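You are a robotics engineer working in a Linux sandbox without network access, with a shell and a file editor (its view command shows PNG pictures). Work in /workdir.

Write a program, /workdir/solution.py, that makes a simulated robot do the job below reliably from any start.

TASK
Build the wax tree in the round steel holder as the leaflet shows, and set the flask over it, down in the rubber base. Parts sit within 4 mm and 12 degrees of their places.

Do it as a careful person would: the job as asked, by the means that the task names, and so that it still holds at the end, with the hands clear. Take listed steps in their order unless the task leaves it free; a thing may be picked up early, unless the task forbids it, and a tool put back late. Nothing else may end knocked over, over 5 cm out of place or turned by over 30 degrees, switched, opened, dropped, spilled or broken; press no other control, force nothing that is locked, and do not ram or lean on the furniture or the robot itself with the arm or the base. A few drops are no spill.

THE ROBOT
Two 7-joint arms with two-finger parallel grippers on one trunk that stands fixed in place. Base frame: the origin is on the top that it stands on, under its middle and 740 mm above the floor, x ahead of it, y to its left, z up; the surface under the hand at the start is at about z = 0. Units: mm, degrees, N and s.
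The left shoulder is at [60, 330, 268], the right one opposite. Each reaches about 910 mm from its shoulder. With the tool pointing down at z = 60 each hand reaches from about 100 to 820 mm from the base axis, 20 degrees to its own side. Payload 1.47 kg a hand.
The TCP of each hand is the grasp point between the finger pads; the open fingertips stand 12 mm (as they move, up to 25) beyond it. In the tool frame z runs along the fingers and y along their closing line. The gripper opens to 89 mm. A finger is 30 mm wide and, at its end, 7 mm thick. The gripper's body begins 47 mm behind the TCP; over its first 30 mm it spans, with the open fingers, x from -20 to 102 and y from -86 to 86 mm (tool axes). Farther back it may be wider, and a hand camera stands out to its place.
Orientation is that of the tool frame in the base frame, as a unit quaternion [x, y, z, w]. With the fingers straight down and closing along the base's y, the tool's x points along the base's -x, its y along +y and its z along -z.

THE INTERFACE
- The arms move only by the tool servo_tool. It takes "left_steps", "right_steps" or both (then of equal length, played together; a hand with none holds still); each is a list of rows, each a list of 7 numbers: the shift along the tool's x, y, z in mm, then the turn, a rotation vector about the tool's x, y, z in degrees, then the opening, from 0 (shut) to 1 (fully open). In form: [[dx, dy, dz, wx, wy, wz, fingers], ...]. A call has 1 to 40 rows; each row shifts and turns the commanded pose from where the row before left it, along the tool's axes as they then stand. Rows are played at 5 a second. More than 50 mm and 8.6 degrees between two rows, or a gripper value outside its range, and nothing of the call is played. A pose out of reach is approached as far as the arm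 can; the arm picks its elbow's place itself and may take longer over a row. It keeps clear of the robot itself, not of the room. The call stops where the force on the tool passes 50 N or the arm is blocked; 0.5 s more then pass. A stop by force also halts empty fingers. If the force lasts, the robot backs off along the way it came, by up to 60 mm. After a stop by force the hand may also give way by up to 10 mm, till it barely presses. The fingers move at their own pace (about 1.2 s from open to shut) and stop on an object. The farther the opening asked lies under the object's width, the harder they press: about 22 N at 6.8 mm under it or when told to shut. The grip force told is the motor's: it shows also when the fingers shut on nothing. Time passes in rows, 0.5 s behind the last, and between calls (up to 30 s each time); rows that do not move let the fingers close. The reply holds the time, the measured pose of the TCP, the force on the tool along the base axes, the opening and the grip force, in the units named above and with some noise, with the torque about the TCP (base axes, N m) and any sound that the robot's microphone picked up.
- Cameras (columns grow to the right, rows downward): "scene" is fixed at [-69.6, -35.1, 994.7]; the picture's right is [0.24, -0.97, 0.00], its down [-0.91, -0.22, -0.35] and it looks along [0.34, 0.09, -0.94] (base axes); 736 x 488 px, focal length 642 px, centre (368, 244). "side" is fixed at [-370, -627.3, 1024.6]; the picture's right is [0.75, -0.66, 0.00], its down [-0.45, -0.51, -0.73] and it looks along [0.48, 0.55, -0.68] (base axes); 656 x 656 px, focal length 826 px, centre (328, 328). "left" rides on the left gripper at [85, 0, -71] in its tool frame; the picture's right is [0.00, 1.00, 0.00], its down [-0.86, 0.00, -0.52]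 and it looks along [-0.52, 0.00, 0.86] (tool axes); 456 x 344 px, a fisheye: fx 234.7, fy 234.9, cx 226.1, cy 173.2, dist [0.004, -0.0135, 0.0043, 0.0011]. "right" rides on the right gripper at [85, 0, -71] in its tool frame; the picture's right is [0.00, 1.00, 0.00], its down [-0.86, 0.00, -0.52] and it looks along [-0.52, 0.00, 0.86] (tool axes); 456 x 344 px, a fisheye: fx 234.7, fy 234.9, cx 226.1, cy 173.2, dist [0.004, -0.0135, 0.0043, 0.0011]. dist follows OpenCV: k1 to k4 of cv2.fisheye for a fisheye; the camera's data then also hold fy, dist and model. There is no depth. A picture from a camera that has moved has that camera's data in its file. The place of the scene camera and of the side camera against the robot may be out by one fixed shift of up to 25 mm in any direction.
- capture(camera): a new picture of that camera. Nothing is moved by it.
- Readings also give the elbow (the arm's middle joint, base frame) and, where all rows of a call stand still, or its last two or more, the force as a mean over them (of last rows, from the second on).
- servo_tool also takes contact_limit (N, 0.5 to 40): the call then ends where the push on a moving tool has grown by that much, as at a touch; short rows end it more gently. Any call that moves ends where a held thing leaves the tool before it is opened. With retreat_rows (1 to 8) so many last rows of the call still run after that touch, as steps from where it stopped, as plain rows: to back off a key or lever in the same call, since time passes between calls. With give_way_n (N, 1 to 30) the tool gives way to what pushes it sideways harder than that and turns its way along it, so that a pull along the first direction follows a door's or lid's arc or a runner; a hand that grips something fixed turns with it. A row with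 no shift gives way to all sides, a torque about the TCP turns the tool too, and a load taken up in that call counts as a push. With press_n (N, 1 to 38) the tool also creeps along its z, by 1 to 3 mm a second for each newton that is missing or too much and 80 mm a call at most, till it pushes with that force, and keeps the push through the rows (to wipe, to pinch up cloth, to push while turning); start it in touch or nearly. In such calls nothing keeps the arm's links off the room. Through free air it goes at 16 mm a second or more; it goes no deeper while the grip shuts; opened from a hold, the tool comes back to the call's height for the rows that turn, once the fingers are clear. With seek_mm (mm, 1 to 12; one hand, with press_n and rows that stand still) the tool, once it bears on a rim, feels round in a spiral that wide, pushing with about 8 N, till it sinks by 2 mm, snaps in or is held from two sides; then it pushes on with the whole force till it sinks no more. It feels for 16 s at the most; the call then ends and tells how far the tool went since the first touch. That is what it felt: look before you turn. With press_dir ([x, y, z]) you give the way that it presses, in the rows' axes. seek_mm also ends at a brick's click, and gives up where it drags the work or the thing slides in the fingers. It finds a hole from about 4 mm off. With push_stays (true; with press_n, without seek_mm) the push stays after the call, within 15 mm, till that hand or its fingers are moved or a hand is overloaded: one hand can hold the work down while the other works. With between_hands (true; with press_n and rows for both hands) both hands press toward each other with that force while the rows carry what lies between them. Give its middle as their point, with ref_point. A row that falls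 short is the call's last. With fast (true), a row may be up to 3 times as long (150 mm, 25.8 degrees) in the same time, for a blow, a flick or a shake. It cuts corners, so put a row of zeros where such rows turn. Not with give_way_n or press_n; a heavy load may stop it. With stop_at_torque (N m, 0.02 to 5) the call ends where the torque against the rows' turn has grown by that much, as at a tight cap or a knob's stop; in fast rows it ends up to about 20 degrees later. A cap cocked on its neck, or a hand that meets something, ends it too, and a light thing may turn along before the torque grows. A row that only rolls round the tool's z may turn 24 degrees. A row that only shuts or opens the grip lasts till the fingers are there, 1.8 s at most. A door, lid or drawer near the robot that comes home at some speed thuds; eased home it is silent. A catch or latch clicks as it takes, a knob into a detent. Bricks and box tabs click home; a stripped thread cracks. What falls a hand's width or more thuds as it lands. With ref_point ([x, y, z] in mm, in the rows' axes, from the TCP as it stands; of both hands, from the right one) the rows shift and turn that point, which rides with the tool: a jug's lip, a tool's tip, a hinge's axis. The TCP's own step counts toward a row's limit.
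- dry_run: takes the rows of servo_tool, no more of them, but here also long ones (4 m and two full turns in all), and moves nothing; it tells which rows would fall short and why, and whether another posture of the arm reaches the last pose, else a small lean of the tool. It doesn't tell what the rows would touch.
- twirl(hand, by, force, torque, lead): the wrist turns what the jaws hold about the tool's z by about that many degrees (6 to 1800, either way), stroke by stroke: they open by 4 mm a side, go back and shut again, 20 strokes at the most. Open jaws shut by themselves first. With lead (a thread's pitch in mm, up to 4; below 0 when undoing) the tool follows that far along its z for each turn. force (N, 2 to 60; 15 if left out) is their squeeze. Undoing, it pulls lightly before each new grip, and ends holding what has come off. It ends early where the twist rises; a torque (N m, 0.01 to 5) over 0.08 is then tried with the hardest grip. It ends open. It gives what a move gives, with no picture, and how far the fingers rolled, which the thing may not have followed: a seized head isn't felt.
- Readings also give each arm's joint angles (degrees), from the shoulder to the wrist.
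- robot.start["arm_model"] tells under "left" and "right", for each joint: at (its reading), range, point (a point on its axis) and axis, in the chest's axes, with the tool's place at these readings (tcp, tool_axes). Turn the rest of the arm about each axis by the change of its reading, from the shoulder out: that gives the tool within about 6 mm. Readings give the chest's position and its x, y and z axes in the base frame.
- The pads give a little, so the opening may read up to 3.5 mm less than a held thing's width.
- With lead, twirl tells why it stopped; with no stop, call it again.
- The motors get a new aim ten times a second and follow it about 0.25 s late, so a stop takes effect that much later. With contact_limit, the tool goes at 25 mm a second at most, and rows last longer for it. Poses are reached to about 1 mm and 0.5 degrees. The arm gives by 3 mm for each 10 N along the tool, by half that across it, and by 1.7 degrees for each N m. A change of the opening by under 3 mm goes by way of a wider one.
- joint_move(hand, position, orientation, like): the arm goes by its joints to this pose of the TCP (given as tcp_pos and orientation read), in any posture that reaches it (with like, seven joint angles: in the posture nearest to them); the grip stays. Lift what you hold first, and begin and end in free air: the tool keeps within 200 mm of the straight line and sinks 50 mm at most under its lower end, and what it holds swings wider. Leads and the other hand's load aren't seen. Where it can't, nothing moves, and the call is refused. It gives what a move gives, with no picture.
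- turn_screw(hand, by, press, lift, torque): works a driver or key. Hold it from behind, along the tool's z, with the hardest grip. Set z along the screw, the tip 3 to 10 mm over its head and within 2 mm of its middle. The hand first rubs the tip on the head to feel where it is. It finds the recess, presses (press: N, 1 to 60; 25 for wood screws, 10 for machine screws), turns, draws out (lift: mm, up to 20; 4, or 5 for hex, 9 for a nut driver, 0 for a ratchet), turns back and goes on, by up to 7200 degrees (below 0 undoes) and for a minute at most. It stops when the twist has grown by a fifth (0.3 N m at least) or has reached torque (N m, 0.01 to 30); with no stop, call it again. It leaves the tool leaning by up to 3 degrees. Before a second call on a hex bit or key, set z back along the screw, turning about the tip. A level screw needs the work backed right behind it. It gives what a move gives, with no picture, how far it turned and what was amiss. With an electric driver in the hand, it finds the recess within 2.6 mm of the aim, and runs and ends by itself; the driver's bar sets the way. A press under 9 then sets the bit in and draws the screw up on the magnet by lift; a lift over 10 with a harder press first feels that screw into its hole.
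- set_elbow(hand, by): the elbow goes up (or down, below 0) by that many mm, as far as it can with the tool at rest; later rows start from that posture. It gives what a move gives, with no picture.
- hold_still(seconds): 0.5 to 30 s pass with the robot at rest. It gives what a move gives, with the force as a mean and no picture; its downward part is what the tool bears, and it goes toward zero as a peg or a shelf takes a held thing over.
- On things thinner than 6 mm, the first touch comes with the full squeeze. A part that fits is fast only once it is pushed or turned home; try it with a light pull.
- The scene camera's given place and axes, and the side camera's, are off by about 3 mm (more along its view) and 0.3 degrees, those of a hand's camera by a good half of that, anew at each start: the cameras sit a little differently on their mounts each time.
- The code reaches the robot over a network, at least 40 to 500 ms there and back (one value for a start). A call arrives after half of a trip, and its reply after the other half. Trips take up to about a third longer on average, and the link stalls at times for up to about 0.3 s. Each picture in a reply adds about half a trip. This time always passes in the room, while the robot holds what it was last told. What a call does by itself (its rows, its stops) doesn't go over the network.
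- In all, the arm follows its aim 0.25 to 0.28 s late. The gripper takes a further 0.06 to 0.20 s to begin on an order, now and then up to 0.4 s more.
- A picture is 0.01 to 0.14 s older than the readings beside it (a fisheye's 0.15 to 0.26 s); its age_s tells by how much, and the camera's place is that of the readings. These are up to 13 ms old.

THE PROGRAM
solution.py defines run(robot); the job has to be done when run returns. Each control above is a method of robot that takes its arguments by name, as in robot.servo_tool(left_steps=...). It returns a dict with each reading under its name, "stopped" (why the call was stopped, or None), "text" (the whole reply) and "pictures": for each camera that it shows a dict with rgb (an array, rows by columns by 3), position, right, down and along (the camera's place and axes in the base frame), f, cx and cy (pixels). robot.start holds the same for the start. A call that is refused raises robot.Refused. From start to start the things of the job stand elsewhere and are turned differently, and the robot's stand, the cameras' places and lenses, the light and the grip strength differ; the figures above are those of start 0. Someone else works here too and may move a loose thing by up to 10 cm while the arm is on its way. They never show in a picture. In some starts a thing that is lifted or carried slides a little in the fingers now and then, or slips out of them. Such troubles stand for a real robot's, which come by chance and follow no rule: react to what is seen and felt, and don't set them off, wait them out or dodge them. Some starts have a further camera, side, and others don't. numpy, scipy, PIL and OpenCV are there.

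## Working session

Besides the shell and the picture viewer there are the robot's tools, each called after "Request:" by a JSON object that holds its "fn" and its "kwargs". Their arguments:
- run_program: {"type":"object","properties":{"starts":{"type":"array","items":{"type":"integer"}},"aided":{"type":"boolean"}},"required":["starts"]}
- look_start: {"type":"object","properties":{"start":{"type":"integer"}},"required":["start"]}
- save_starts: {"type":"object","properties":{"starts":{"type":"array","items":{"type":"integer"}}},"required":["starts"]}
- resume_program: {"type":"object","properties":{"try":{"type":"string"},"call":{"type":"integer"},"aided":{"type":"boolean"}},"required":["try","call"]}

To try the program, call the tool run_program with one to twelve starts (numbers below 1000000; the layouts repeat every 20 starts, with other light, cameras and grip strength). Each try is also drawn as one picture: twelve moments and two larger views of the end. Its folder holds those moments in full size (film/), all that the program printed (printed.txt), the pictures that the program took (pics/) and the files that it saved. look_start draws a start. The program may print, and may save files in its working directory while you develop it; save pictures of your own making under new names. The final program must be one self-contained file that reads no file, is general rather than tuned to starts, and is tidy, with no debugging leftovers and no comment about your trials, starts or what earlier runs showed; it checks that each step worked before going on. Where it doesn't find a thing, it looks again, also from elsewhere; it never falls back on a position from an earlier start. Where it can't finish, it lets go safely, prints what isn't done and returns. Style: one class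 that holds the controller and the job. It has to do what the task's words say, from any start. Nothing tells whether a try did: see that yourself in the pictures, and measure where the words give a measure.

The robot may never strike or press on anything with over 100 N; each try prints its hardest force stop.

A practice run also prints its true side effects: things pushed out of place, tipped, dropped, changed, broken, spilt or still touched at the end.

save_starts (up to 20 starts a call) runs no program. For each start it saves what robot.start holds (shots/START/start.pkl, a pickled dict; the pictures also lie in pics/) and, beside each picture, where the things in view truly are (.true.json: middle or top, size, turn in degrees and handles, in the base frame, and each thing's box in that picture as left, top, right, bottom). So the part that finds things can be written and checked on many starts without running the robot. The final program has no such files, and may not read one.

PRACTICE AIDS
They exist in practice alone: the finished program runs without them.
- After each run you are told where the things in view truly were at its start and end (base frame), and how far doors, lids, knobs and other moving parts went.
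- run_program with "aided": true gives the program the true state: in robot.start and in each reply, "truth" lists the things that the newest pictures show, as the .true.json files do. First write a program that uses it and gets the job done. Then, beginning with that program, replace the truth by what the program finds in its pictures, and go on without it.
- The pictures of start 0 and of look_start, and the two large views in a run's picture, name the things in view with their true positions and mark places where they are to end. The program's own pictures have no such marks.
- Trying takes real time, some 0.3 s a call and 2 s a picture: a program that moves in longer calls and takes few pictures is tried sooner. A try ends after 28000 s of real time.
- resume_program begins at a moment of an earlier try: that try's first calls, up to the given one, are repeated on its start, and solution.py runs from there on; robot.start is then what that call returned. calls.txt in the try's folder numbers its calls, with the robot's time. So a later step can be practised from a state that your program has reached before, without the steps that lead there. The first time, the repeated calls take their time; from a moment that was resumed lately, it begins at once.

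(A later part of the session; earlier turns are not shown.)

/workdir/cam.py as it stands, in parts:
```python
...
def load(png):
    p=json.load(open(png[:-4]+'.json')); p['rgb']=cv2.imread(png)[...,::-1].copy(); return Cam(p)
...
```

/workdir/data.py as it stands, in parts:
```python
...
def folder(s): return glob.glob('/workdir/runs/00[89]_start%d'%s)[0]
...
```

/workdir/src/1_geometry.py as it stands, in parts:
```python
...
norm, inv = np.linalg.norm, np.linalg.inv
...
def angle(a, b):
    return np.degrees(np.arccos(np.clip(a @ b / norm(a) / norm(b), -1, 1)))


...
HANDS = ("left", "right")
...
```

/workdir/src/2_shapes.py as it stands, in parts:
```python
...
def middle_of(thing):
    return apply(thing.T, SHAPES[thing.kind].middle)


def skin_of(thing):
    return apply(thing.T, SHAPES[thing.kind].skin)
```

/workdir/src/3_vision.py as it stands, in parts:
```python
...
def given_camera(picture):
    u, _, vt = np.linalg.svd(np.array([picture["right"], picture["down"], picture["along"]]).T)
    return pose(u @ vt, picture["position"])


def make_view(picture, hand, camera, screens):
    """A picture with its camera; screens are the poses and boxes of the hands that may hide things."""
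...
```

```bash
cd /workdir; cat src/4_motion.py
```

```text
class Setback(Exception):
    """A step did not work out; the job looks again and tries once more."""


class WaxTreeJob:
    # ------------------------------------------------------------ state and readings

    def __init__(self, robot):
        self.robot = robot
        self.readings = robot.start
        self.aim = {hand: self.tool(hand) for hand in HANDS}
        self.jaws = {hand: min(self.opening(hand), 89) for hand in HANDS}
        self.load = {hand: None for hand in HANDS}
        self.mount = {hand: np.eye(4) for hand in HANDS}
        self.things = []
        self.random = np.random.default_rng(0)
        self.furnish(None)

    def tool(self, hand):
        R = Rotation.from_quat(self.readings[hand + "_orientation"]).as_matrix()
        return pose(R, self.readings[hand + "_tcp_pos"])

    def joints(self, hand):
        return np.array(self.readings[hand + "_joint angles"], float)

    def opening(self, hand):
        return self.readings[hand + "_gripper_width"]

    # ------------------------------------------------------------ free room

    def furnish(self, holder):
        """Sets up what stands fixed; until the holder is found, at its nearest possible place."""
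        x, y = (225, -85) if holder is None else holder[:2]
        self.walls = np.array([x + 400, y + 555])
        slope = np.linspace(0, 1, 36)[:, None] * [165, 0, 262]
        edge = np.outer(np.arange(y - 760, y + (400 if holder is None else 245), 9.0), Y)
        leaflets = (edge[:, None] + slope).reshape(-1, 3) + (x + 183) * X
        side = 50 if holder is None else y
        neighbour = box_skin((x - 150, side - 560, 0), (x + 190, side - 345, 85), 10)
        mast = [turned_skin([(47, 0), (47, 100)], 6), box_skin((-110, -28, 98), (74, 28, 122), 6),
                turned_skin([(26, 120), (26, 900)], 20)]
        self.fixed = np.concatenate([leaflets, neighbour, *mast])
        self.survey_room()

    def survey_room(self):
        """Gathers the points that the arms must keep clear of."""
        standing = [apply(t.T, SHAPES[t.kind].skin) for t in self.things if t.T is not None]
        self.room = np.concatenate([self.fixed, *standing])
        self.tall = cKDTree(self.room[self.room[:, 2] > 48])

    def arm_gaps(self, hand, q, other):
        """The spare room of an arm in each posture, with the other arm in the given one."""
        C = forward(hand, q)[1]
        arm = (LINK > 0) & (LINK < 6)
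        room = self.tall.query(C[:, arm], distance_upper_bound=120)[0]
        room = np.minimum(room, C[:, arm, 2] - 45) - RADIUS[arm]
        walls = (self.walls - C[:, LINK > 0, :2]).min(2) - RADIUS[LINK > 0]
        i, j = np.nonzero((LINK - LINK[:, None] > 2) & (LINK[:, None] < 4))
        itself = norm(C[:, i] - C[:, j], axis=2) - RADIUS[i] - RADIUS[j]
        D = forward(OTHER[hand], other)[1][0]
        apart = norm(C[:, 5:, None] - D, axis=3) - RADIUS[5:, None] - RADIUS - 30 * (LINK > 0)
        return np.min([room.min(1) - 8, walls.min(1), itself.min(1), apart.min((1, 2))], axis=0)

    @staticmethod
    def hand_gaps(T, boxes, points):
        """The spare room of boxes that ride on a tool pose, against points and the table."""
        tips = apply(T, corners(boxes))
        low, high = tips.min((0, 1)) - 25, tips.max((0, 1)) + 25
        near = points[((points > low) & (points < high)).all(1)]
        return np.minimum(box_gaps(boxes, apply(inv(T), near)), tips[..., 2].min(1))

    def postures(self, hand, T, other=PARKED):
        """The free postures for a tool pose and what each costs, the best first."""
        q = inverse(hand, T)
        cost = 0.1 * (np.maximum(0, abs(q - EASY) - EASY_SPAN) ** 2).sum(1)
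        cost += abs(q) @ [0.1, 0, 0.2, 0, 0.3, 0, 0] + 0.3 * abs(q - self.joints(hand)).max(1)
        q, cost = q[cost < 400], cost[cost < 400]
        if not len(q):
            return q, cost
        gap = self.arm_gaps(hand, q, other)
        cost += 3 * np.maximum(0, 25 - gap)
        order = [k for k in np.argsort(cost) if gap[k] > 0]
        return q[order], cost[order]

    @staticmethod
    def posture_near(hand, T, like):
        q = inverse(hand, T, spare=2)
        if len(q):
            best = q[norm(q - like, axis=1).argmin()]
            return best if abs(best - like).max() < 45 else None
        return None

    # ------------------------------------------------------------ long moves

    def carried_boxes(self, hand):
        boxes, load = hand_boxes(self.opening(hand)), self.load[hand]
        if load is None:
            return boxes
        P = apply(load.grip, SHAPES[load.kind].skin)
        return np.concatenate([boxes, [[P.min(0), P.max(0)]]])

    def leg_gaps(self, hand, q):
        boxes = self.carried_boxes(hand)
        by_hand = [self.hand_gaps(T, boxes, self.room).min() for T in forward(hand, q)[0]]
        return np.array([self.arm_gaps(hand, q, self.joints(OTHER[hand])), by_hand])

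    def leg_is_free(self, hand, a, b):
        """Whether the straight way between two postures has room; less is asked close to its ends."""
        C = forward(hand, np.linspace(a, b, 9))[1]
        length = norm(np.diff(C, axis=0), axis=2).max(1).sum()
        gaps = self.leg_gaps(hand, np.linspace(a, b, int(length / 18) + 3))
        way = np.linspace(0, length, gaps.shape[1]) / 10
        wanted = np.minimum(gaps[:, :1] - 2 + way, gaps[:, -1:] - 2 + way[::-1])
        return bool((gaps >= np.minimum(wanted, [[0], [16]])).all())

    def route(self, hand, goal):
        """Postures that lead freely from the present one to the goal, or None."""
        start = self.joints(hand)
        if self.leg_is_free(hand, start, goal):
            return [goal]
        nodes = [PARKED]
        for q, lift in itertools.product((start, goal, (start + goal) / 2), (50, 130, 240)):
            nodes.append(self.posture_near(hand, shifted(forward(hand, q)[0][0], lift * Z), q))
        nodes = [q for q in nodes if q is not None]
        nodes += [nodes[k % len(nodes)] + self.random.normal(0, 18, 7) for k in range(24)]
        nodes = np.clip(nodes, LOW + 5, HIGH - 5)
        nodes = np.vstack([start, goal, nodes[(self.leg_gaps(hand, nodes).T > [0, 16]).all(1)]])
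        steps = abs(nodes[:, None] - nodes)
        cost, checked = steps.max(2) + 0.2 * steps.sum(2) + 45, set()
        cost[0, 1] = cost[1, 0] = np.inf
        while len(checked) < 60:
            before = dijkstra(cost, indices=1, return_predecessors=True)[1]
            if before[0] < 0:
                break
            path = [0]
            while path[-1] != 1:
                path.append(before[path[-1]])
            for a, b in set(zip(path, path[1:])) - checked:
                checked.add((a, b))
                if not self.leg_is_free(hand, nodes[a], nodes[b]):
                    cost[a, b] = cost[b, a] = np.inf
                    break
            else:
                return list(nodes[path[1:]])
        return None

    def swing(self, hand, a, b):
        """One leg by the joints, halved until the tool keeps close to its straight line."""
        T = forward(hand, np.linspace(a, b, 13))[0]
        P = T[:, :3, 3]
        bow = norm(P - np.linspace(P[0], P[-1], 13), axis=1).max()
        if bow > 150 or P[:, 2].min() < min(P[0, 2], P[-1, 2]) - 35:
            self.swing(hand, a, (a + b) / 2)
            self.swing(hand, (a + b) / 2, b)
            return
        try:
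            self.readings = self.robot.joint_move(
                hand=hand, position=P[-1].tolist(), like=b.tolist(),
                orientation=Rotation.from_matrix(T[-1, :3, :3]).as_quat().tolist())
        except self.robot.Refused as refusal:
            raise Setback(f"the {hand} arm refused a move: {refusal}")
        self.aim[hand] = T[-1]
        if self.readings["stopped"]:
            self.aim[hand] = self.tool(hand)
            raise Setback(f"the {hand} arm was stopped on its way")

    def travel(self, hand, goal, then=()):
        """Goes to a posture. The other arm makes way for it and for the postures to follow."""
        other = OTHER[hand]
        room = self.arm_gaps(hand, np.array([goal, *then]), self.joints(other)).min()
        way = self.route(hand, goal) if room > 0 or self.is_parked(other) else None
        if way is None and not self.is_parked(other):
            self.park(other)
            way = self.route(hand, goal)
        if way is None:
            raise Setback(f"no free way for the {hand} arm")
        for q in way:
            self.swing(hand, self.joints(hand), q)

    def is_parked(self, hand):
        return abs(self.joints(hand) - PARKED).max() < 3

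    def park(self, hand):
        if not self.is_parked(hand):
            way = self.route(hand, PARKED)
            if way is None:
                raise Setback(f"no free way to park the {hand} arm")
            for q in way:
                self.swing(hand, self.joints(hand), q)

    # ------------------------------------------------------------ short moves

    def rows(self, hand, start, T, step):
        spin, shift = turn_vector(start[:3, :3].T @ T[:3, :3]), T[:3, 3] - start[:3, 3]
        n = int(min(36, max(1, np.ceil(norm(shift) / step), np.ceil(norm(spin) / 8))))
        return [[*((start[:3, :3] @ turn(spin * k / n)).T @ shift / n).tolist(),
                 *(spin / n).tolist(), float(self.jaws[hand] / 89)] for k in range(n)]

    def slide(self, hand, T, step=20, still=0, **options):
        """A straight move; tells whether it was stopped on the way."""
        rows = self.rows(hand, self.aim[hand], T, step)
        rows += [[0] * 6 + rows[-1][6:]] * still
        self.readings = self.robot.servo_tool(**{hand + "_steps": rows}, **options)
        stopped = bool(self.readings["stopped"])
        astray = norm(self.tool(hand)[:3, 3] - T[:3, 3]) > 3
        self.aim[hand] = self.tool(hand) if stopped or astray else T
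        return stopped

    def set_jaws(self, hand, opening, still=1):
        self.jaws[hand] = float(np.clip(opening, 0, 89))
        self.slide(hand, self.aim[hand], still=still)
```

```bash
cd /workdir; cat src/5_stock.py; cat dev_head.py; cat ex.py; cat data.py; cat t7.py
```

```text
    # ------------------------------------------------------------ finding the things

    def all_of(self, kind):
        return [thing for thing in self.things if thing.kind == kind]

    def forget(self, thing):
        self.things = [other for other in self.things if other is not thing]

    def on_table(self, place):
        """Whether a place belongs to this job, rather than to the leaflet or the job next door."""
        x, y = place[:2] - self.holder[:2]
        return -345 < y < 560 and -50 < place[0] and x < (235 if y < 230 else 400)

    def ground(self, kind, place):
        """The height of what a thing at this place stands on."""
        for thing in self.things:
            x, y, _ = apply(inv(thing.T), place)
            if thing.kind in ("rack", "block") and kind not in ROUND and kind != "rack":
                if (np.abs([x, y]) < SHAPES[thing.kind].points.max(0)[:2]).all():
                    return 14.2
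            elif thing.kind == "base" and kind not in ROUND and np.hypot(x, y) < 50:
                return thing.T[2, 3] + 5
        return 4 if kind != "holder" and norm(place[:2] - self.holder[:2]) < 55 else 0

    def resting(self, kind, R, place):
        """The pose of a thing that rests in this attitude with its middle over the place."""
        model, ground = SHAPES[kind], self.ground(kind, place)
        in_hole = kind == "band" and R[2, 2] > 0.9 and ground > 10
        height = (6.3 if in_hole else ground) - (model.points @ R[2]).min()
        return pose(R, [*(place - R @ model.middle)[:2], height])

    def sightings(self, thing, views):
        """The nearest few views that show the thing unhidden."""
        model = SHAPES[thing.kind]
        points, middle = apply(thing.T, model.skin[::len(model.skin) // 40]), middle_of(thing)
        share, reach = (0.55, 520) if model.size > 50 else (0.85, 400)
        flasks = [(flask.T, np.array([[(-47, -47, 0), (47, 47, 130)]]))
                  for flask in self.all_of("flask") if thing.kind != "flask"]
        ranked = [(norm(view.camera[:3, 3] - middle), in_sight(view, points, flasks).mean(), view)
                  for view in views]
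        ranked = sorted((r for r in ranked if r[0] < reach and r[1] > share), key=lambda r: r[0] / r[1] ** 2)
        return [view for _, _, view in ranked[:4]]

    def settle(self, thing, views):
        """Fits a thing to the views that show it, and scores how well it agrees with them."""
        views = self.sightings(thing, views)
        if not views:
            return
        if not thing.leans:
            fit([thing], views, [FLAT], (6, 4, 3, 2, 1.5) if SHAPES[thing.kind].size > 50 else (4, 2.5, 1.5))
        if thing.leans or (thing.T[2, 2] < 0.7 and self.touches(thing)
                           and likeness(views[0], thing.kind, thing.T, 3)[0] > 0.5):
            self.fit_leaning(thing, views[:3])
        thing.score = np.mean([likeness(view, thing.kind, thing.T)[0] for view in views[:3]])

    def touches(self, thing):
        skin = skin_of(thing)
        others = [skin_of(other) for other in self.things if other is not thing
                  and norm(middle_of(other) - middle_of(thing)) < SHAPES[other.kind].size + 30]
        if not others:
            return False
        others = np.concatenate(others)
        others = others[others[:, 2] > skin[:, 2].min() + 2, :2]
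        return len(others) > 0 and cKDTree(others).query(skin[:, :2])[0].min() < 1.5

    def fit_leaning(self, thing, views):
        """Fits a part that may rest on another, starting from several attitudes."""
        middle = SHAPES[thing.kind].middle
        starts = [thing.T]
        if not thing.leans:
            starts += [shifted(thing.T @ pose(turn(lean), middle) @ pose(p=-middle), 5 * Z)
                       for lean in (0 * X, 22 * X, -22 * X, 22 * Z, -22 * Z)]
        trials = [new_thing(thing.kind, likeness(views[0], thing.kind, T, 6)[1]) for T in starts]
        for trial in trials:
            fit([trial], views, [FREE], (3, 2, 1.5, 1.5))
        best = max(trials, key=lambda trial: agreement(views, trial))
        if thing.leans or agreement(views, best) > agreement(views, thing) + 0.03:
            thing.T, thing.leans = best.T, True

    def guess(self, view, pixel, colour, views):
        """The thing that best explains a patch of colour."""
        trials = []
        for kind, model in SHAPES.items():
            if model.colour != colour or kind == "block":
                continue
            stances = [(0, model.period)] * (kind != "signet")
            stances += [(LYING[kind], 360 if model.period else 180)] if kind in LYING else []
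            for lean, span in stances:
                place = at_height(view, pixel, 5 if lean else model.middle[2])
                search = int(min(20, 3 + 80 * model.size / norm(place - view.camera[:3, 3])))
                poses = [self.resting(kind, rz(yaw) @ rx(lean), place) for yaw in np.arange(0, span + 1, 14.4)]
                score, T = max((likeness(view, kind, T, search) for T in poses), key=lambda r: r[0])
                T = self.resting(kind, T[:3, :3], apply(T, model.middle))
                trials.append((score - 0.06 * (lean > 0 and kind != "signet"), kind, T))
        found = []
        for score, kind, T in sorted(trials, key=lambda r: -r[0])[:3]:
            if score > max(0.5, max(r[0] for r in trials) - 0.15):
                found.append(new_thing(kind, likeness(view, kind, T, 4)[1]))
                self.settle(found[-1], views)
        return max(found, key=lambda t: t.score + 0.04 * t.T[2, 2], default=None)

    def admit(self, thing, confirmed):
        """Adds a newly seen thing; where that makes one too many, the least certain one goes."""
        same_colour = [t for t in self.things if SHAPES[t.kind].colour == SHAPES[thing.kind].colour]
        if not self.on_table(middle_of(thing)) or any(
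                norm(middle_of(t) - middle_of(thing)) < 10 for t in same_colour):
            return False
        self.things.append(thing)
        confirmed.append(thing)
        held = sum(load is not None and load.kind == thing.kind for load in self.load.values())
        if len(self.all_of(thing.kind)) + held > COUNTS[thing.kind]:
            def certainty(t):
                if any(t is c for c in confirmed):
                    return t.score
                return 0.5 + norm(middle_of(t) - middle_of(thing)) / 4000
            self.forget(min((t for t in self.all_of(thing.kind) if not t.fixed), key=certainty))
        return True

    def find_round(self, kind, views):
        trials = [new_thing(kind, pose(p=place)) for place in find_circles(views, *ROUND[kind])]
        for trial in trials:
            self.settle(trial, views)
        trials = [t for t in trials if t.score > 0.5 and (kind == "holder" or self.on_table(t.T[:3, 3]))]
        if trials:
            self.things.append(max(trials, key=lambda t: t.score + agreement(self.sightings(t, views), t)))

    def patches(self, view, colour, centre, radius):
        """Patches of a colour that no known thing explains, each with its distance from the camera."""
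        known = [t for t in self.things if SHAPES[t.kind].colour == colour
                 or (colour == "olive" and t.kind in ("flask", "runner"))]
        mask = (colour_map(view, colour) > 0.5) & open_area(view) & ~covered(view, known, 3)
        mask = cv2.morphologyEx(mask.astype(np.uint8), cv2.MORPH_CLOSE, np.ones((3, 3)))
        _, _, stats, pixels = cv2.connectedComponentsWithStats(mask)
        for area, pixel in zip(stats[1:, 4], pixels[1:]):
            place = at_height(view, pixel, 12)
            distance = norm(place - view.camera[:3, 3])
            large = area * (distance / view.focal[0]) ** 2 > (4000 if colour == "wood" else 45)
            if large and distance < 430 and self.on_table(place) and norm((place - centre)[:2]) < radius:
                yield distance, pixel

    def take_stock(self, views, centre=np.zeros(3), radius=np.inf):
        """Checks the loose things round a place against the views, and adds those that are new."""
        confirmed = []
        for thing in [t for t in self.things if not t.fixed]:
            near = norm((middle_of(thing) - centre)[:2]) < radius + SHAPES[thing.kind].size
            if near and self.sightings(thing, views):
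                self.settle(thing, views)
                if thing.score < 0.5:
                    self.forget(thing)
                confirmed.append(thing)
        for kind in ("flask", "base"):
            if not self.all_of(kind) and not any(t and t.kind == kind for t in self.load.values()):
                self.find_round(kind, views)
        for colour in ("wood", "red", "purple", "blue", "olive"):
            seeds = [(*patch, view) for view in views for patch in self.patches(view, colour, centre, radius)]
            for _, pixel, view in sorted(seeds, key=lambda seed: seed[0]):
                known = [t for t in self.things if SHAPES[t.kind].colour == colour and t.kind != "block"]
                if not any(norm(project(view, middle_of(t)) - pixel) < 9 for t in known):
                    thing = self.guess(view, pixel, colour, views)
                    if thing and thing.score > 0.55:
                        self.admit(thing, confirmed)
        self.survey_room()

import pickle,builtins
np.set_printoptions(precision=1,suppress=True,linewidth=220)
_log=open('log.txt','w')
def log(*a): builtins.print(*a,file=_log,flush=True)
class Tap:
    """development only: logs every call and keeps the pictures with the truth"""
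    def __init__(s,r): s._r=r;s.Refused=r.Refused;s.start=r.start;s.n=0;s.t=0;s.quiet=False;s.truth=None;s.extra=None
    def __getattr__(s,name):
        def call(**kw):
            try: o=getattr(s._r,name)(**kw)
            except s.Refused as e: log('   !REFUSED',name,e);raise
            s.n+=1;s.t=o.get('time_s',s.t)
            if name=='capture':
                t=o.get('truth');s.truth=t['things'] if isinstance(t,dict) else t
                pickle.dump(dict(o,truth=s.truth,extra=s.extra() if s.extra else None),open('cap%04d.pkl'%s.n,'wb'))
                log('   #%d capture'%s.n,kw['camera'])
            elif name!='dry_run' and not s.quiet:
                h=kw.get('hand') or ('left' if 'left_steps' in kw else 'right')
                snd=[l for l in o['text'].split('\n') if 'sound' in l or 'heard' in l or 'short' in l]
                log('   #%d %.0fs %s %s'%(s.n,s.t,name[:5],h[0]),np.array(o[h+'_tcp_pos']),'F',np.array(o[h+'_wrist_force']),'w',o[h+'_gripper_width'],np.array(o[h+'_joint angles']).round().astype(int) if name[0]=='j' else '',(o['stopped'] or '')[:130],snd or '')
            return o
        return call
def cam_tool(p,yaw,tilt):
    R=tool_axes(yaw,tilt);return pose(R,np.array(p,float)-R@[85,0,-71])
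def rough_holder(v):
    gx,gy=np.meshgrid(np.arange(120,460,2.),np.arange(-190,160,2.),indexing='ij')
    c=np.log(sample(v.colour,project(v,np.stack([gx,gy,0*gx+6],-1)))+.03)
    a,b=c[...,0]-c[...,1],c[...,2]-c[...,1]
    m=(((a>.1)&(b>.02)&(a<.6)&(c[...,1]>-.6))|(c.min(-1)>.45)).astype(np.float32)
    r=np.hypot(*np.mgrid[-40:41,-40:41])*2;k=((r<62)/(r<62).sum()-((r>66)&(r<78))/((r>66)&(r<78)).sum()).astype(np.float32)
    s=cv2.filter2D(m,-1,k);i=np.unravel_index(s.argmax(),s.shape);return np.array([gx[i],gy[i],0]),s.max()
def aimed(P,d,yaw,tilt,off,roll=0):
    R=tool_axes(yaw,tilt)@rx(roll);v=R@[-np.sin(np.radians(off)),0,np.cos(np.radians(off))]
    return pose(R,P-v*d-R@[85,0,-71])
def run(robot):
    r=Tap(robot);j=WaxTreeJob(r)
    j.walls[1]=490
    def shot(h,T,tag,alt=False):
        q,c=j.postures(h,T)
        if not len(q): log('no posture',h,T[:3,3]);return
        k=0
        if alt:
            k=np.argmax(abs(q-j.joints(h)).max(1)-.5*c)
        try: j.travel(h,q[k])
        except Setback as e: log(e);return
        j.readings=r.hold_still(seconds=.7);r.extra=lambda:j.readings
        o=r.capture(camera=h);log('PIC',r.n,tag,h);return make_view(o['pictures'][h],h,[])
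    j.park('left')
    V=shot('right',cam_tool((370,-20,330),180,-10),'survey')
    H,s=rough_holder(V);log('holder',H,s);j.furnish(H)
    def calib(h,sg):
        for k,(yaw,tilt,off,d) in enumerate(((-90,-20,20,185),(-90,25,15,185),(-135,0,20,185),(180,0,15,175),(180,-25,20,175),(135,0,20,185),(90,-20,20,185),(90,25,15,185))):
            shot(h,aimed(H+5*Z,d,yaw*sg,tilt,off),'calib')
            if k in(0,3,6): shot(h,aimed(H+5*Z,d,yaw*sg,tilt,off),'alt',True)
    calib('right',1)
    j.park('right')
    calib('left',-1)
import glob,pickle,sys,time as _t
exec(''.join(open(f).read() for f in sorted(glob.glob('/workdir/src/[123]_*.py'))))
np.set_printoptions(precision=2,suppress=True,linewidth=200)
CAM=pose(ry(-31.3)@rz(90),[85,0,-71])
KIND={'rubber sprue base':'base','short wax trunk':'short trunk','long wax trunk':'long trunk','wax runner':'runner','green signet pattern':'signet','blue band pattern':'band','purple heart pattern':'heart'}
def folder(s): return glob.glob('/workdir/runs/00[89]_start%d'%s)[0]
def load_views(s):
    V=[];TT=[]
    for f in sorted(glob.glob(folder(s)+'/cap*.pkl')):
        o=pickle.load(open(f,'rb'))
        for t in o['truth'] or []:
            if not any(u['name']==t['name'] and np.linalg.norm(np.subtract(u['centre'],t['centre']))<3 for u in TT): TT.append(t)
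        for h,p in o['pictures'].items():
            if h in HANDS:
                v=make_view(p,h,given_camera(p),[]);e=o.get('extra');v.tool=pose(Rotation.from_quat(e[h+'_orientation']).as_matrix(),e[h+'_tcp_pos']) if e else v.camera@inv(CAM);v.camera=v.tool@CAM if e else v.camera;v.screens=[(v.tool,hand_boxes(89)[:9])];v.rgb=p['rgb'];V.append(v)
    return V,TT
def true_pose(t):
    k=KIND[t['name']];c=np.array(t['centre'],float);y=t['yaw'];S=SHAPES[k]
    R=rz(y-90) if k=='runner' else rz(y)
    if k=='signet': R=R@rx(t['tilt'])
    P=S.points@R.T;lo,hi=P.min(0),P.max(0)
    if k=='runner':
        P=S.points@rz(-90).T;return k,pose(R,c-rz(y)@((P.min(0)+P.max(0))/2))
    return k,pose(R,c-R@((S.points.min(0)+S.points.max(0))/2))
def crop(v,P,mm=30,out=260,img=None):
    P=np.array(P,float);e=v.camera[:3,3];w=P-e;d=norm(w);w/=d
    r=v.camera[:3,0];r=r-w*(r@w);r/=norm(r);dn=np.cross(w,r)
    g=(np.arange(out)-out/2+.5)*2*mm/out
    uv=project(v,P+g[None,:,None]*r+g[:,None,None]*dn).astype(np.float32)
    im=cv2.remap(v.rgb[...,::-1].copy() if img is None else img,uv[...,0],uv[...,1],cv2.INTER_CUBIC)
    im=np.clip((im/255.)**.75*255,0,255).astype(np.uint8)
    def pr(Q):
        Q=np.asarray(Q,float)-e;s=d/(Q@w);return np.stack([(Q@r)*s,(Q@dn)*s],-1)*out/2/mm+out/2-.5
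    return np.ascontiguousarray(im),pr
def drawn(v,items,out=260,mm=None,at=None):
    S=SHAPES[items[0][0]];im,pr=crop(v,apply(items[0][1],S.middle) if at is None else at,mm or S.size*1.15,out)
    for k,T in items:
        P=outline(v,SHAPES[k],T)[0]
        for u in pr(apply(T,P)): cv2.circle(im,tuple(int(a) for a in np.round(u)),1,(0,255,255),-1)
    return im
def sheet(ims,n=6,name='/workdir/v/l.png'):
    ims=list(ims)
    while len(ims)%n: ims.append(ims[0]*0)
    cv2.imwrite(name,np.vstack([np.hstack(ims[i:i+n]) for i in range(0,len(ims),n)]))
def label(im,t): cv2.putText(im,t,(3,13),0,.45,(255,255,255),1,cv2.LINE_AA);return im
exec(open('/workdir/data.py').read())
exec(''.join(open(f).read() for f in sorted(glob.glob('/workdir/src/[45]_*.py'))))
for s in map(int,sys.argv[1:]):
    V,TT=load_views(s);V=V[:5]+V[11:16];t0=_t.time()
    j=WaxTreeJob.__new__(WaxTreeJob);j.things=[];j.load={'left':None,'right':None};j.furnish(None);j.holder=np.array([287.,-20,0])
    j.find_round('holder',V[:2]);H=j.things[0];H.fixed=True;j.holder=H.T[:3,3];j.things.append(new_thing('block',pose(p=j.holder+[55.2,164.8,0]),True))
    j.take_stock(V);t1=_t.time()-t0
    th,_=pickle.load(open('v/fit%d.pkl'%s,'rb'));out=[];used=set()
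    for t in th:
        c=min(j.all_of(t.kind),key=lambda u:norm(middle_of(u)-middle_of(t)),default=None)
        if c is None or norm(middle_of(c)-middle_of(t))>10: out.append('MISS %s %s'%(t.kind,middle_of(t).round()));continue
        used.add(id(c));d=norm(middle_of(c)-middle_of(t));a=angle(c.T[:3,2],t.T[:3,2]);y=abs(wrap(heading(c.T[:,0])-heading(t.T[:,0]),SHAPES[t.kind].period or 1e-3))
        if d>5 or a>8 or y>10 or c.score<.68: out.append('%s d%.1f a%.0f y%.0f s%.2f%s'%(t.kind,d,a,y,c.score,'L'*c.leans))
    for c in j.things:
        if id(c) not in used and c.kind!='block': out.append('%s%s %s y%.0f s%.2f'%('' if c.kind in('flask','rack') else 'EXTRA ',c.kind,c.T[:3,3].round(),heading(c.T[:,0]),c.score))
    print(s,'%.1fs'%t1,' | '.join(out),flush=True);pickle.dump(j.things,open('v/det%d.pkl'%s,'wb'))
```

```bash
cd /workdir; ls start0/pics runs; grep -rh "dry_run" runs/*/calls.txt | head -3; ls runs/010_start0 | head -50; head -c 1500 runs/010_start0/calls.txt; cat runs/00[1-7]*/printed.txt | grep -i -A6 "dry" | head -40
```

```text
runs:
002_start0
003_start0
004_start0
005_start0
006_start0
007_start0
008_start0
008_start1
008_start10
008_start11
008_start2
008_start3
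008_start4
008_start5
008_start6
008_start7
008_start8
008_start9
009_start12
009_start13
009_start14
009_start15
009_start16
009_start17
009_start18
009_start19
010_start0
010_start7
010_start9

start0/pics:
000_left.json
000_left.png
000_right.json
000_right.png
000_scene.json
000_scene.png
000_side.json
000_side.png
50 84.9 s dry_run
51 85.2 s dry_run
52 85.5 s dry_run
calls.txt
cap0004.pkl
cap0007.pkl
cap0011.pkl
cap0015.pkl
cap0018.pkl
cap0021.pkl
cap0025.pkl
cap0029.pkl
cap0032.pkl
cap0035.pkl
cap0039.pkl
cap0043.pkl
cap0048.pkl
cap0051.pkl
cap0055.pkl
cap0058.pkl
cap0061.pkl
cap0065.pkl
cap0069.pkl
cap0072.pkl
cap0075.pkl
cap0079.pkl
cap0083.pkl
film
film.png
log.txt
pics
printed.txt
solution.py
1 3.8 s joint_move
2 8.8 s joint_move
3 10.3 s hold_still
4 10.7 s capture
5 14.2 s joint_move
6 15.7 s hold_still
7 16.0 s capture
8 19.6 s joint_move
9 22.8 s joint_move
10 24.3 s hold_still
11 24.6 s capture
12 27.7 s joint_move
13 30.7 s joint_move
14 32.2 s hold_still
15 32.4 s capture
16 34.3 s joint_move
17 35.8 s hold_still
18 36.0 s capture
19 38.2 s joint_move
20 39.8 s hold_still
21 40.0 s capture
22 43.3 s joint_move
23 46.4 s joint_move
24 47.9 s hold_still
25 48.2 s capture
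26 51.7 s joint_move
27 55.0 s joint_move
28 56.5 s hold_still
29 56.8 s capture
30 58.4 s joint_move
31 59.9 s hold_still
32 60.2 s capture
33 62.7 s joint_move
34 64.2 s hold_still
35 64.5 s capture
36 69.1 s joint_move
37 73.0 s joint_move
38 74.5 s hold_still
39 74.8 s capture
40 77.7 s joint_move
41 80.2 s joint_move
42 81.7 s hold_still
43 82.0 s capture
44 84.5 s joint_move
45 86.9 s joint_move
46 89.4 s joint_move
47 90.9 s hold_still
48 91.2 s capture
49 97.1 s joint_move
50 98.6 s hold_still
51 98.9 s capture
52 102.0 s joint_move
53 104.9 s joint_move
54 106.4 s hold_still
55 106.6 s capture
56 108.5 s joint_move
57 110.0 s hold_still
58 110.3 s capture
59 112.5 s joint_move
60 114.0 s hold_still
61 114.3 s capture
62 117.6 s joint_move
63 120.6 s joint_move
64 122.3 s hold_still
65 122.7 s capture
66 126.3 s joint_move
67 129.7 s joint_move
68 131.1 s hold_still
69 131.4 s capture
70 133.9 s joint_move
71 135.3 s hold_still
72 135.6 s capture
73 137.7 s joint_move
74 139.2 s hold_
```

View /workdir/start0/pics/000_scene.png

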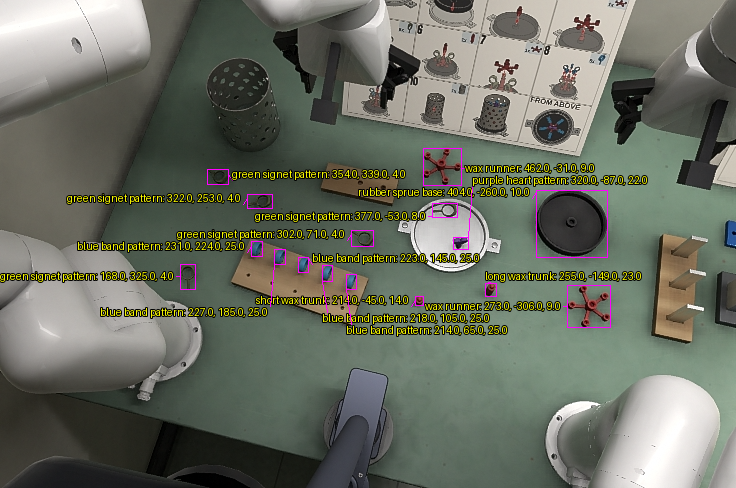

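```bash
cd /workdir; grep -l dry_run runs/*/calls.txt; for d in runs/002_start0 runs/003_start0; do ls $d | head -20; grep -n -i "dry" $d/solution.py; done; grep -i -h -A3 "fall short\|would" runs/00[2-7]*/printed.txt runs/00[2-7]*/log.txt 2>/dev/null | cut -c1-400 | head -30
```

```text
runs/004_start0/calls.txt
calls.txt
film
film.png
pics
printed.txt
solution.py
calls.txt
film
film.png
pics
printed.txt
solution.py
105:    r=robot.dry_run(right_steps=rows);print(r)
107:    r=robot.dry_run(right_steps=rows);print(r)
109:    r=robot.dry_run(right_steps=rows);print(r)
{'stopped': None, 'text': 'right hand would fall short: row 10, 11, 12, 13, 14, 15, 16, 17, 18, 19, 20 (row 10: the arm would meet the other arm; short by 19.0 mm and 0.0 degrees; no clear posture reaches the last pose from here)', 'right hand would fall short': 'row 10, 11, 12, 13, 14, 15, 16, 17, 18, 19, 20 (row 10: the arm would meet the other arm; short by 19.0 mm and 0.0 degrees; no clear pos
real 74.48353958129883
JM r 87.8 [ 404.  -335.8   93.6] e [-0.2  0.   0.1] [0.1 0.1 0.1] F [-1.4, -0.1, -0.3] w 88.5 0.1 q [ 64 -24 -67 151 -33  44 -66] el [  58 -440  545] 
JM r 89.3 [ 404.  -335.8   43.6] e [-0.2  0.2 -0.1] [-0.2 -0.  -0.3] F [0.2, 0.0, -0.6] w 88.5 0.0 q [ 62  -3 -64 155  -6  27 -86] el [ 104 -345  563] 
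```

```bash
cd /workdir; cat exlib.py | head -80; python -c "
import pickle
o=pickle.load(open('runs/010_start0/cap0004.pkl','rb'))
print(o.keys());print(o['text']);print(o['extra'].keys());print(o['extra']['text']);print(o['truth'][:3]); print({k:v for k,v in o['pictures']['right'].items() if k!='rgb'})
"
```

```text
def tip(w): return np.interp(w,[0,8,22,44.6,66.6,89],[24.8,25.4,25.3,23.6,19.7,12.2])
class X(B):
    h='right'
    def fine(b,p,R=None,**kw):
        h=b.h;p=np.array(p,float);b.move(h,p,R,step=12,**kw)
        e=p-b.pose(h)[0]
        if np.linalg.norm(e)>.7 and not b.last['stopped']: b.move(h,b.cmd[h][0]+e)
    def tr(b,name,near=None):
        T=[t for t in b.truth(name,(b.h,)) if near is None or np.linalg.norm(np.array(t['centre'][:2])-near[:2])<60]
        print('   ',[(t['name'][:12],t['centre'],t['yaw'],t['tilt']) for t in T]);return T
    def pick(b,c,R,w,depth,gap=6,u=0,up=70,lift=True):
        h=b.h;p=np.array(c,float)-R@[u,0,tip(w)-depth]
        go(b,h,p+[0,0,up],R);b.move(h,g=(w+2*gap)/89,still=3);b.cap(h)
        b.fine(p+[0,0,depth+6]);b.move(h,b.cmd[h][0]-[0,0,depth+6],step=4,contact_limit=5)
        b.move(h,g=0,still=2);p=b.pose(h)[0]
        if lift: b.move(h,b.cmd[h][0]+[0,0,up],step=20)
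        return p
    def steps(b,n,dz,lim):
        for k in range(n):
            b.move(b.h,b.cmd[b.h][0]+[0,0,dz],still=2)
            if abs(b.last[b.h+'_wrist_force'][2])>lim: break
    def let(b,w,gap=4,up=60):
        b.move(b.h,g=(w+2*gap)/89,still=2);b.move(b.h,b.cmd[b.h][0]+[0,0,up],step=20)
H=np.array([337.5,-69.7,0])
dict_keys(['stopped', 'text', 'taken', 'truth', 'pictures', 'extra'])
taken
dict_keys(['stopped', 'text', 'time_s', 'left_tcp_pos', 'left_orientation', 'left_wrist_force', 'left_mean force', 'left_moment', 'left_gripper_width', 'left_gripper_force', 'left_joint angles', 'left_elbow', 'right_tcp_pos', 'right_orientation', 'right_wrist_force', 'right_mean force', 'right_moment', 'right_gripper_width', 'right_gripper_force', 'right_joint angles', 'right_elbow', 'chest position', 'chest axes', 'truth', 'pictures'])
time_s: 10.3
left_tcp_pos: [480.0, 217.1, 488.6]
left_orientation: [0.991, -0.131, 0.042, 0.007]
left_wrist_force: [0.4, 1.6, 0.9]
left_mean force: [-0.17, 0.14, -0.06]
left_moment: [0.02, 0.0, -0.02]
left_gripper_width: 88.5
left_gripper_force: 0.0
left_joint angles: [21.0, -4.9, -5.5, 79.8, -0.3, 100.2, 0.4]
left_elbow: [87.2, 321.4, 564.1]
right_tcp_pos: [298.6, -20.3, 245.4]
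right_orientation: [0.996, 0.002, 0.086, 0.001]
right_wrist_force: [0.8, 0.0, 0.3]
right_mean force: [0.05, -0.03, -0.11]
right_moment: [-0.03, -0.01, -0.03]
right_gripper_width: 89.2
right_gripper_force: 0.0
right_joint angles: [30.4, -22.0, 23.6, 135.9, 0.8, 58.5, 52.3]
right_elbow: [-6.6, -345.5, 559.1]
chest position: [-0.0, 0.2, 268.0]
chest axes: [[1.0, 0.0, 0.0], [0.0, 1.0, 0.0], [0.0, 0.0, 1.0]]
[{'name': 'rubber sprue base', 'centre': [404.0, -260.0, 10.0], 'size': [112.0, 112.0, 19.0], 'yaw': -164.0, 'tilt': 0, 'foot_top_z': [0.0, 19.0]}, {'name': 'short wax trunk', 'centre': [214.0, -45.0, 14.0], 'size': [12.0, 12.0, 27.0], 'yaw': -148.0, 'tilt': 0, 'foot_top_z': [0.0, 27.0]}, {'name': 'wax runner', 'centre': [462.0, -31.0, 9.0], 'size': [65.0, 63.0, 18.0], 'yaw': 81.0, 'tilt': 0, 'foot_top_z': [0.0, 18.0]}]
{'position': array([370.8, -19.6, 329.9]), 'right': array([ 0.0059, -1.    ,  0.003 ]), 'down': array([-0.931 , -0.0045,  0.3648]), 'along': array([-0.3648, -0.005 , -0.931 ]), 'f': 234.7, 'cx': 226.1, 'cy': 173.2, 'fy': 234.9, 'dist': array([ 0.004 , -0.0135,  0.0043,  0.0011]), 'model': 'fisheye', 'age_s': 0.157}
```

```bash
cd /workdir; grep -h "^{'stopped'" runs/004_start0/printed.txt | cut -c1-700; grep -h -i "stop\|touch" runs/00[4-7]*/printed.txt | cut -c1-260 | sort | uniq | head -12; python -c "
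import pickle
o=pickle.load(open('shots/0/start.pkl','rb'))
print(o.keys()); print(o['pictures'].keys())
"; ls shots; cat t9.py | head -40
```

```text
{'stopped': None, 'text': 'every row is in reach', 'every row is in reach': '', 'pictures': {}}
{'stopped': None, 'text': 'every row is in reach', 'every row is in reach': '', 'pictures': {}}
{'stopped': None, 'text': 'right hand would fall short: row 10, 11, 12, 13, 14, 15, 16, 17, 18, 19, 20 (row 10: the arm would meet the other arm; short by 19.0 mm and 0.0 degrees; no clear posture reaches the last pose from here)', 'right hand would fall short': 'row 10, 11, 12, 13, 14, 15, 16, 17, 18, 19, 20 (row 10: the arm would meet the other arm; short by 19.0 mm and 0.0 degrees; no clear posture reaches the last pose from here)', 'pictures': {}}
 r 29.4 [ 329.9 -196.7   45.5] e [0.6 0.  2.2] [-0.1  0.1  0. ] F [0.5, -0.2, -0.2] w 6.1 20.9 q [ 47 -10 -23 163  -8  27 101] el [  70 -345  564] ["stopped in row 7 (right hand): the force on the tool changed by as much as was asked; the commanded pose now li
 r 44.8 [ 170. -170.    5.] e [0.  0.5 7.2] [-0.1  0.1 -0. ] F [-0.6, -0.1, 0.7] w 89.2 0.0 q [104 -49 -79 178 -77  50  11] el [ 163 -526  465] ["stopped in row 14 (right hand): the force on the tool changed by as much as was asked; the commanded pose now lies
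 r 52.2 [ 170. -170.    5.] e [-0.5 -0.3 14.7] [0.  0.  0.2] F [0.1, 0.9, 0.0] w 66.6 0.5 q [101 -50 -75 178 -73  51   9] el [ 148 -534  465] ["stopped in row 9 (right hand): the force on the tool changed by as much as was asked; the commanded pose now lies on
 r 53.8 [ 251.3 -228.7   29.2] e [ 0.4 -0.5  1.3] [-0.2 -0.2  0. ] F [0.3, 0.3, 0.0] w 2.8 18.8 q [ 33  -5 -41 168  52  50  21] el [  89 -349  562] ["stopped in row 7 (right hand): the force on the tool changed by as much as was asked; the commanded pose now l
 r 59.5 [ 170. -170.    5.] e [ 1.1  0.3 18.6] [ 0.1  0.1 -0.2] F [-1.1, 0.1, 1.0] w 44.6 0.1 q [100 -51 -73 178 -72  51   8] el [ 150 -534  463] ["stopped in row 8 (right hand): the force on the tool changed by as much as was asked; the commanded pose now lie
 r 66.5 [ 170. -170.    5.] e [-0.6 -0.4 20.3] [0. 0. 0.] F [0.5, -0.5, 0.0] w 22.0 0.0 q [ 99 -51 -72 179 -70  52   7] el [ 146 -537  462] ["stopped in row 7 (right hand): the force on the tool changed by as much as was asked; the commanded pose now lies on t
 r 73.4 [ 170. -170.    5.] e [ 0.  -0.3 20.4] [0. 0. 0.] F [-0.2, 0.4, 0.2] w 7.8 0.1 q [ 99 -50 -71 178 -70  51   7] el [ 143 -533  466] ["stopped in row 6 (right hand): the force on the tool changed by as much as was asked; the commanded pose now lies on th
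 r 80.4 [ 170. -170.    5.] e [-0.6  0.4 19.5] [0. 0. 0.] F [-0.6, 0.6, 0.3] w 0.0 18.4 q [ 99 -50 -71 178 -70  50   7] el [ 145 -532  473] ["stopped in row 7 (right hand): the force on the tool changed by as much as was asked; the commanded pose now lies on t
{'stopped': None, 'text': 'every row is in reach', 'every row is in reach': '', 'pictures': {}}
{'stopped': None, 'text': 'right hand would fall short: row 10, 11, 12, 13, 14, 15, 16, 17, 18, 19, 20 (row 10: the arm would meet the other arm; short by 19.0 mm and 0.0 degrees; no clear posture reaches the last pose from here)', 'right hand would fall short
dict_keys(['stopped', 'text', 'time_s', 'left_tcp_pos', 'left_orientation', 'left_wrist_force', 'left_moment', 'left_gripper_width', 'left_gripper_force', 'left_joint angles', 'left_elbow', 'right_tcp_pos', 'right_orientation', 'right_wrist_force', 'right_moment', 'right_gripper_width', 'right_gripper_force', 'right_joint angles', 'right_elbow', 'chest position', 'chest axes', 'pictures', 'arm_model'])
dict_keys(['scene', 'right', 'left', 'side'])
0
1
10
11
12
13
14
15
16
17
18
19
2
3
4
5
6
7
8
9
exec(open('/workdir/data.py').read())
exec(''.join(open(f).read() for f in sorted(glob.glob('/workdir/src/[45]_*.py'))))
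j=WaxTreeJob.__new__(WaxTreeJob);j.things=[];j.furnish(np.array([237.,-70,0]));j.readings={h+'_joint angles':PARKED for h in HANDS}
rng=np.random.default_rng(int(sys.argv[1]))
T0=forward('right',PARKED)[0][0];print(T0,T0@CAM)
v=SimpleNamespace(focal=np.array([234.7,234.9]),dist=(.004,-.0135,.0043,.0011),centre=np.array([226,173.]),colour=np.zeros((344,456,3)))
def score(x,show=False):
    qB,qA=x[:7],x[7:];(TB,),(CB,)=forward('right',qB);(TA,),(CA,)=forward('left',qA)
    v.camera=TB@CAM;P=apply(TA,[0,0,35]);e=v.camera[:3,3];d=norm(P-e);u=project(v,P);w=(e-P)/d;wa=TA[:3,:3].T@w
    h=np.maximum
    c=dict(d=h(0,d-150)*.6,u=h(0,abs(u[0]-226)-120)+h(0,65-u[1])+h(0,u[1]-150),side=(1-abs(wa[1]))*150+h(0,-wa[2]-.1)*200,
      el=h(0,.5-w[2])*200+h(0,v.camera[2,2]+.5)*200,gap=3*h(0,15-j.arm_gaps('left',qA[None],qB)[0])+3*h(0,15-j.arm_gaps('right',qB[None],qA)[0]),
      own=h(0,(CB[5:,1]+RADIUS[5:]).max()+120)*1.,high=h(0,390-(CB[9:,2]-RADIUS[9:]).min())*.7+h(0,300-P[2])*.5,
      easy=.05*(h(0,abs(qB-EASY)-EASY_SPAN*.6)**2).sum()+.05*(h(0,abs(qA-EASY)-EASY_SPAN*.6)**2).sum(),up=h(0,angle(TA[:3,2],-Z)-30)*1.,
      out=h(0,-(CB[5:,1]-RADIUS[5:]).min()-470)*2+h(0,(CB[:,0]+RADIUS).max()-580)*2+h(0,(CA[5:,1]+RADIUS[5:]).max()-470)*2,
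      near=.1*abs(qA-[40,0,10,120,0,60,50]).sum()+.1*abs(qB-[30,0,0,110,0,70,50]).sum())
    if show: print(qB.round(),qA.round(),'d',round(d),u.round(),wa.round(2),w.round(2),P.round(),TB[:3,3].round(),{k:round(float(a),1) for k,a in c.items()})
    return sum(c.values())
for trial in range(4):
    m=np.r_[[20,0,0,95,0,70,0],[40,20,10,100,0,70,50]]+rng.normal(0,20,14)*np.tile([1,1,1,1,1,1,3],2);C=np.eye(14)*20**2
    for it in range(70):
        Xs=rng.multivariate_normal(m,C,70);s=np.array([score(x) for x in Xs]);E=Xs[np.argsort(s)[:16]];C=.75*C+.25*((E-m).T@(E-m)/16)*1.15;m=E.mean(0)
    print(round(score(m,True),1),flush=True)
```

```bash
cd /workdir; cat > t10.py <<'EOF'
exec(open('/workdir/data.py').read())
# mat colour per view, and what the leaning signets rest on
for s in (0,4,13):
    out=[]
    for f in sorted(glob.glob(folder(s)+'/cap*.pkl')):
        o=pickle.load(open(f,'rb'))
        for h,p in o['pictures'].items():
            if h in HANDS:
                v=make_view(p,h,given_camera(p),[]);m=(np.asarray(p['rgb'],float)[170:174,220:224].mean((0,1))/v.colour[170:174,220:224].mean((0,1)));out.append(h[0]+'%d,%d,%d'%tuple(m))
    print(s,' '.join(out))
for s in range(20):
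    th=pickle.load(open('v/det%d.pkl'%s,'rb'));fit_,_=pickle.load(open('v/fit%d.pkl'%s,'rb'))
    o=[]
    for t in fit_:
        if t.kind=='signet' and abs(abs(t.T[2,1])-.996)>.01:
            sk=skin_of(t);near=[(u.kind,round(cKDTree(skin_of(u)).query(sk)[0].min(),1)) for u in th if norm(middle_of(u)-middle_of(t))>8 or u.kind!='signet']
            o.append((middle_of(t).round().tolist(),round(angle(t.T[:3,2],Z)),round(90-angle(t.T[:3,0],Z)),[n for n in near if n[1]<4]))
    if o: print(s,o)
EOF
OMP_NUM_THREADS=1 python t10.py | sed 's/np.float64//g'
```

```text
0 r91,108,95 r89,107,93 r99,118,104 r93,111,97 r75,90,78 r92,110,97 r93,112,98 r96,115,101 r73,87,76 r88,106,93 r97,116,101 l69,86,75 l71,89,77 l73,89,77 l69,85,73 l71,88,76 l95,118,103 l91,114,99 l81,101,87 l113,141,122 l108,134,116
4 r73,87,75 r101,120,103 r103,123,106 r93,111,96 r73,87,74 r100,120,103 r89,106,92 r73,87,75 r68,82,69 r72,86,74 r79,95,81 l68,85,75 l71,86,76 l63,76,66 l60,73,64 l76,92,81 l72,89,78 l78,97,85 l85,104,91 l89,109,97 l96,117,104
13 r100,119,100 r117,139,116 r113,135,113 r106,127,106 r84,101,84 r114,136,114 r104,124,103 r96,115,96 r87,104,87 r93,112,93 r102,122,102 l72,85,71 l73,87,73 l76,90,75 l78,91,76 l75,88,73 l107,126,105 l85,102,85 l78,92,76 l103,122,102 l102,120,101
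5 [([311.0, -59.0, 8.0], 104, 3, [('holder', (0.5))])]
12 [([375.0, 93.0, 8.0], 108, -3, [('holder', (0.6))])]
13 [([345.0, 25.0, 7.0], 86, -26, [('holder', (1.3))])]
18 [([100.0, 88.0, 9.0], 114, -1, [('rack', (0.9))])]
19 [([303.0, 37.0, 11.0], 68, 0, [('holder', (0.5))])]
```

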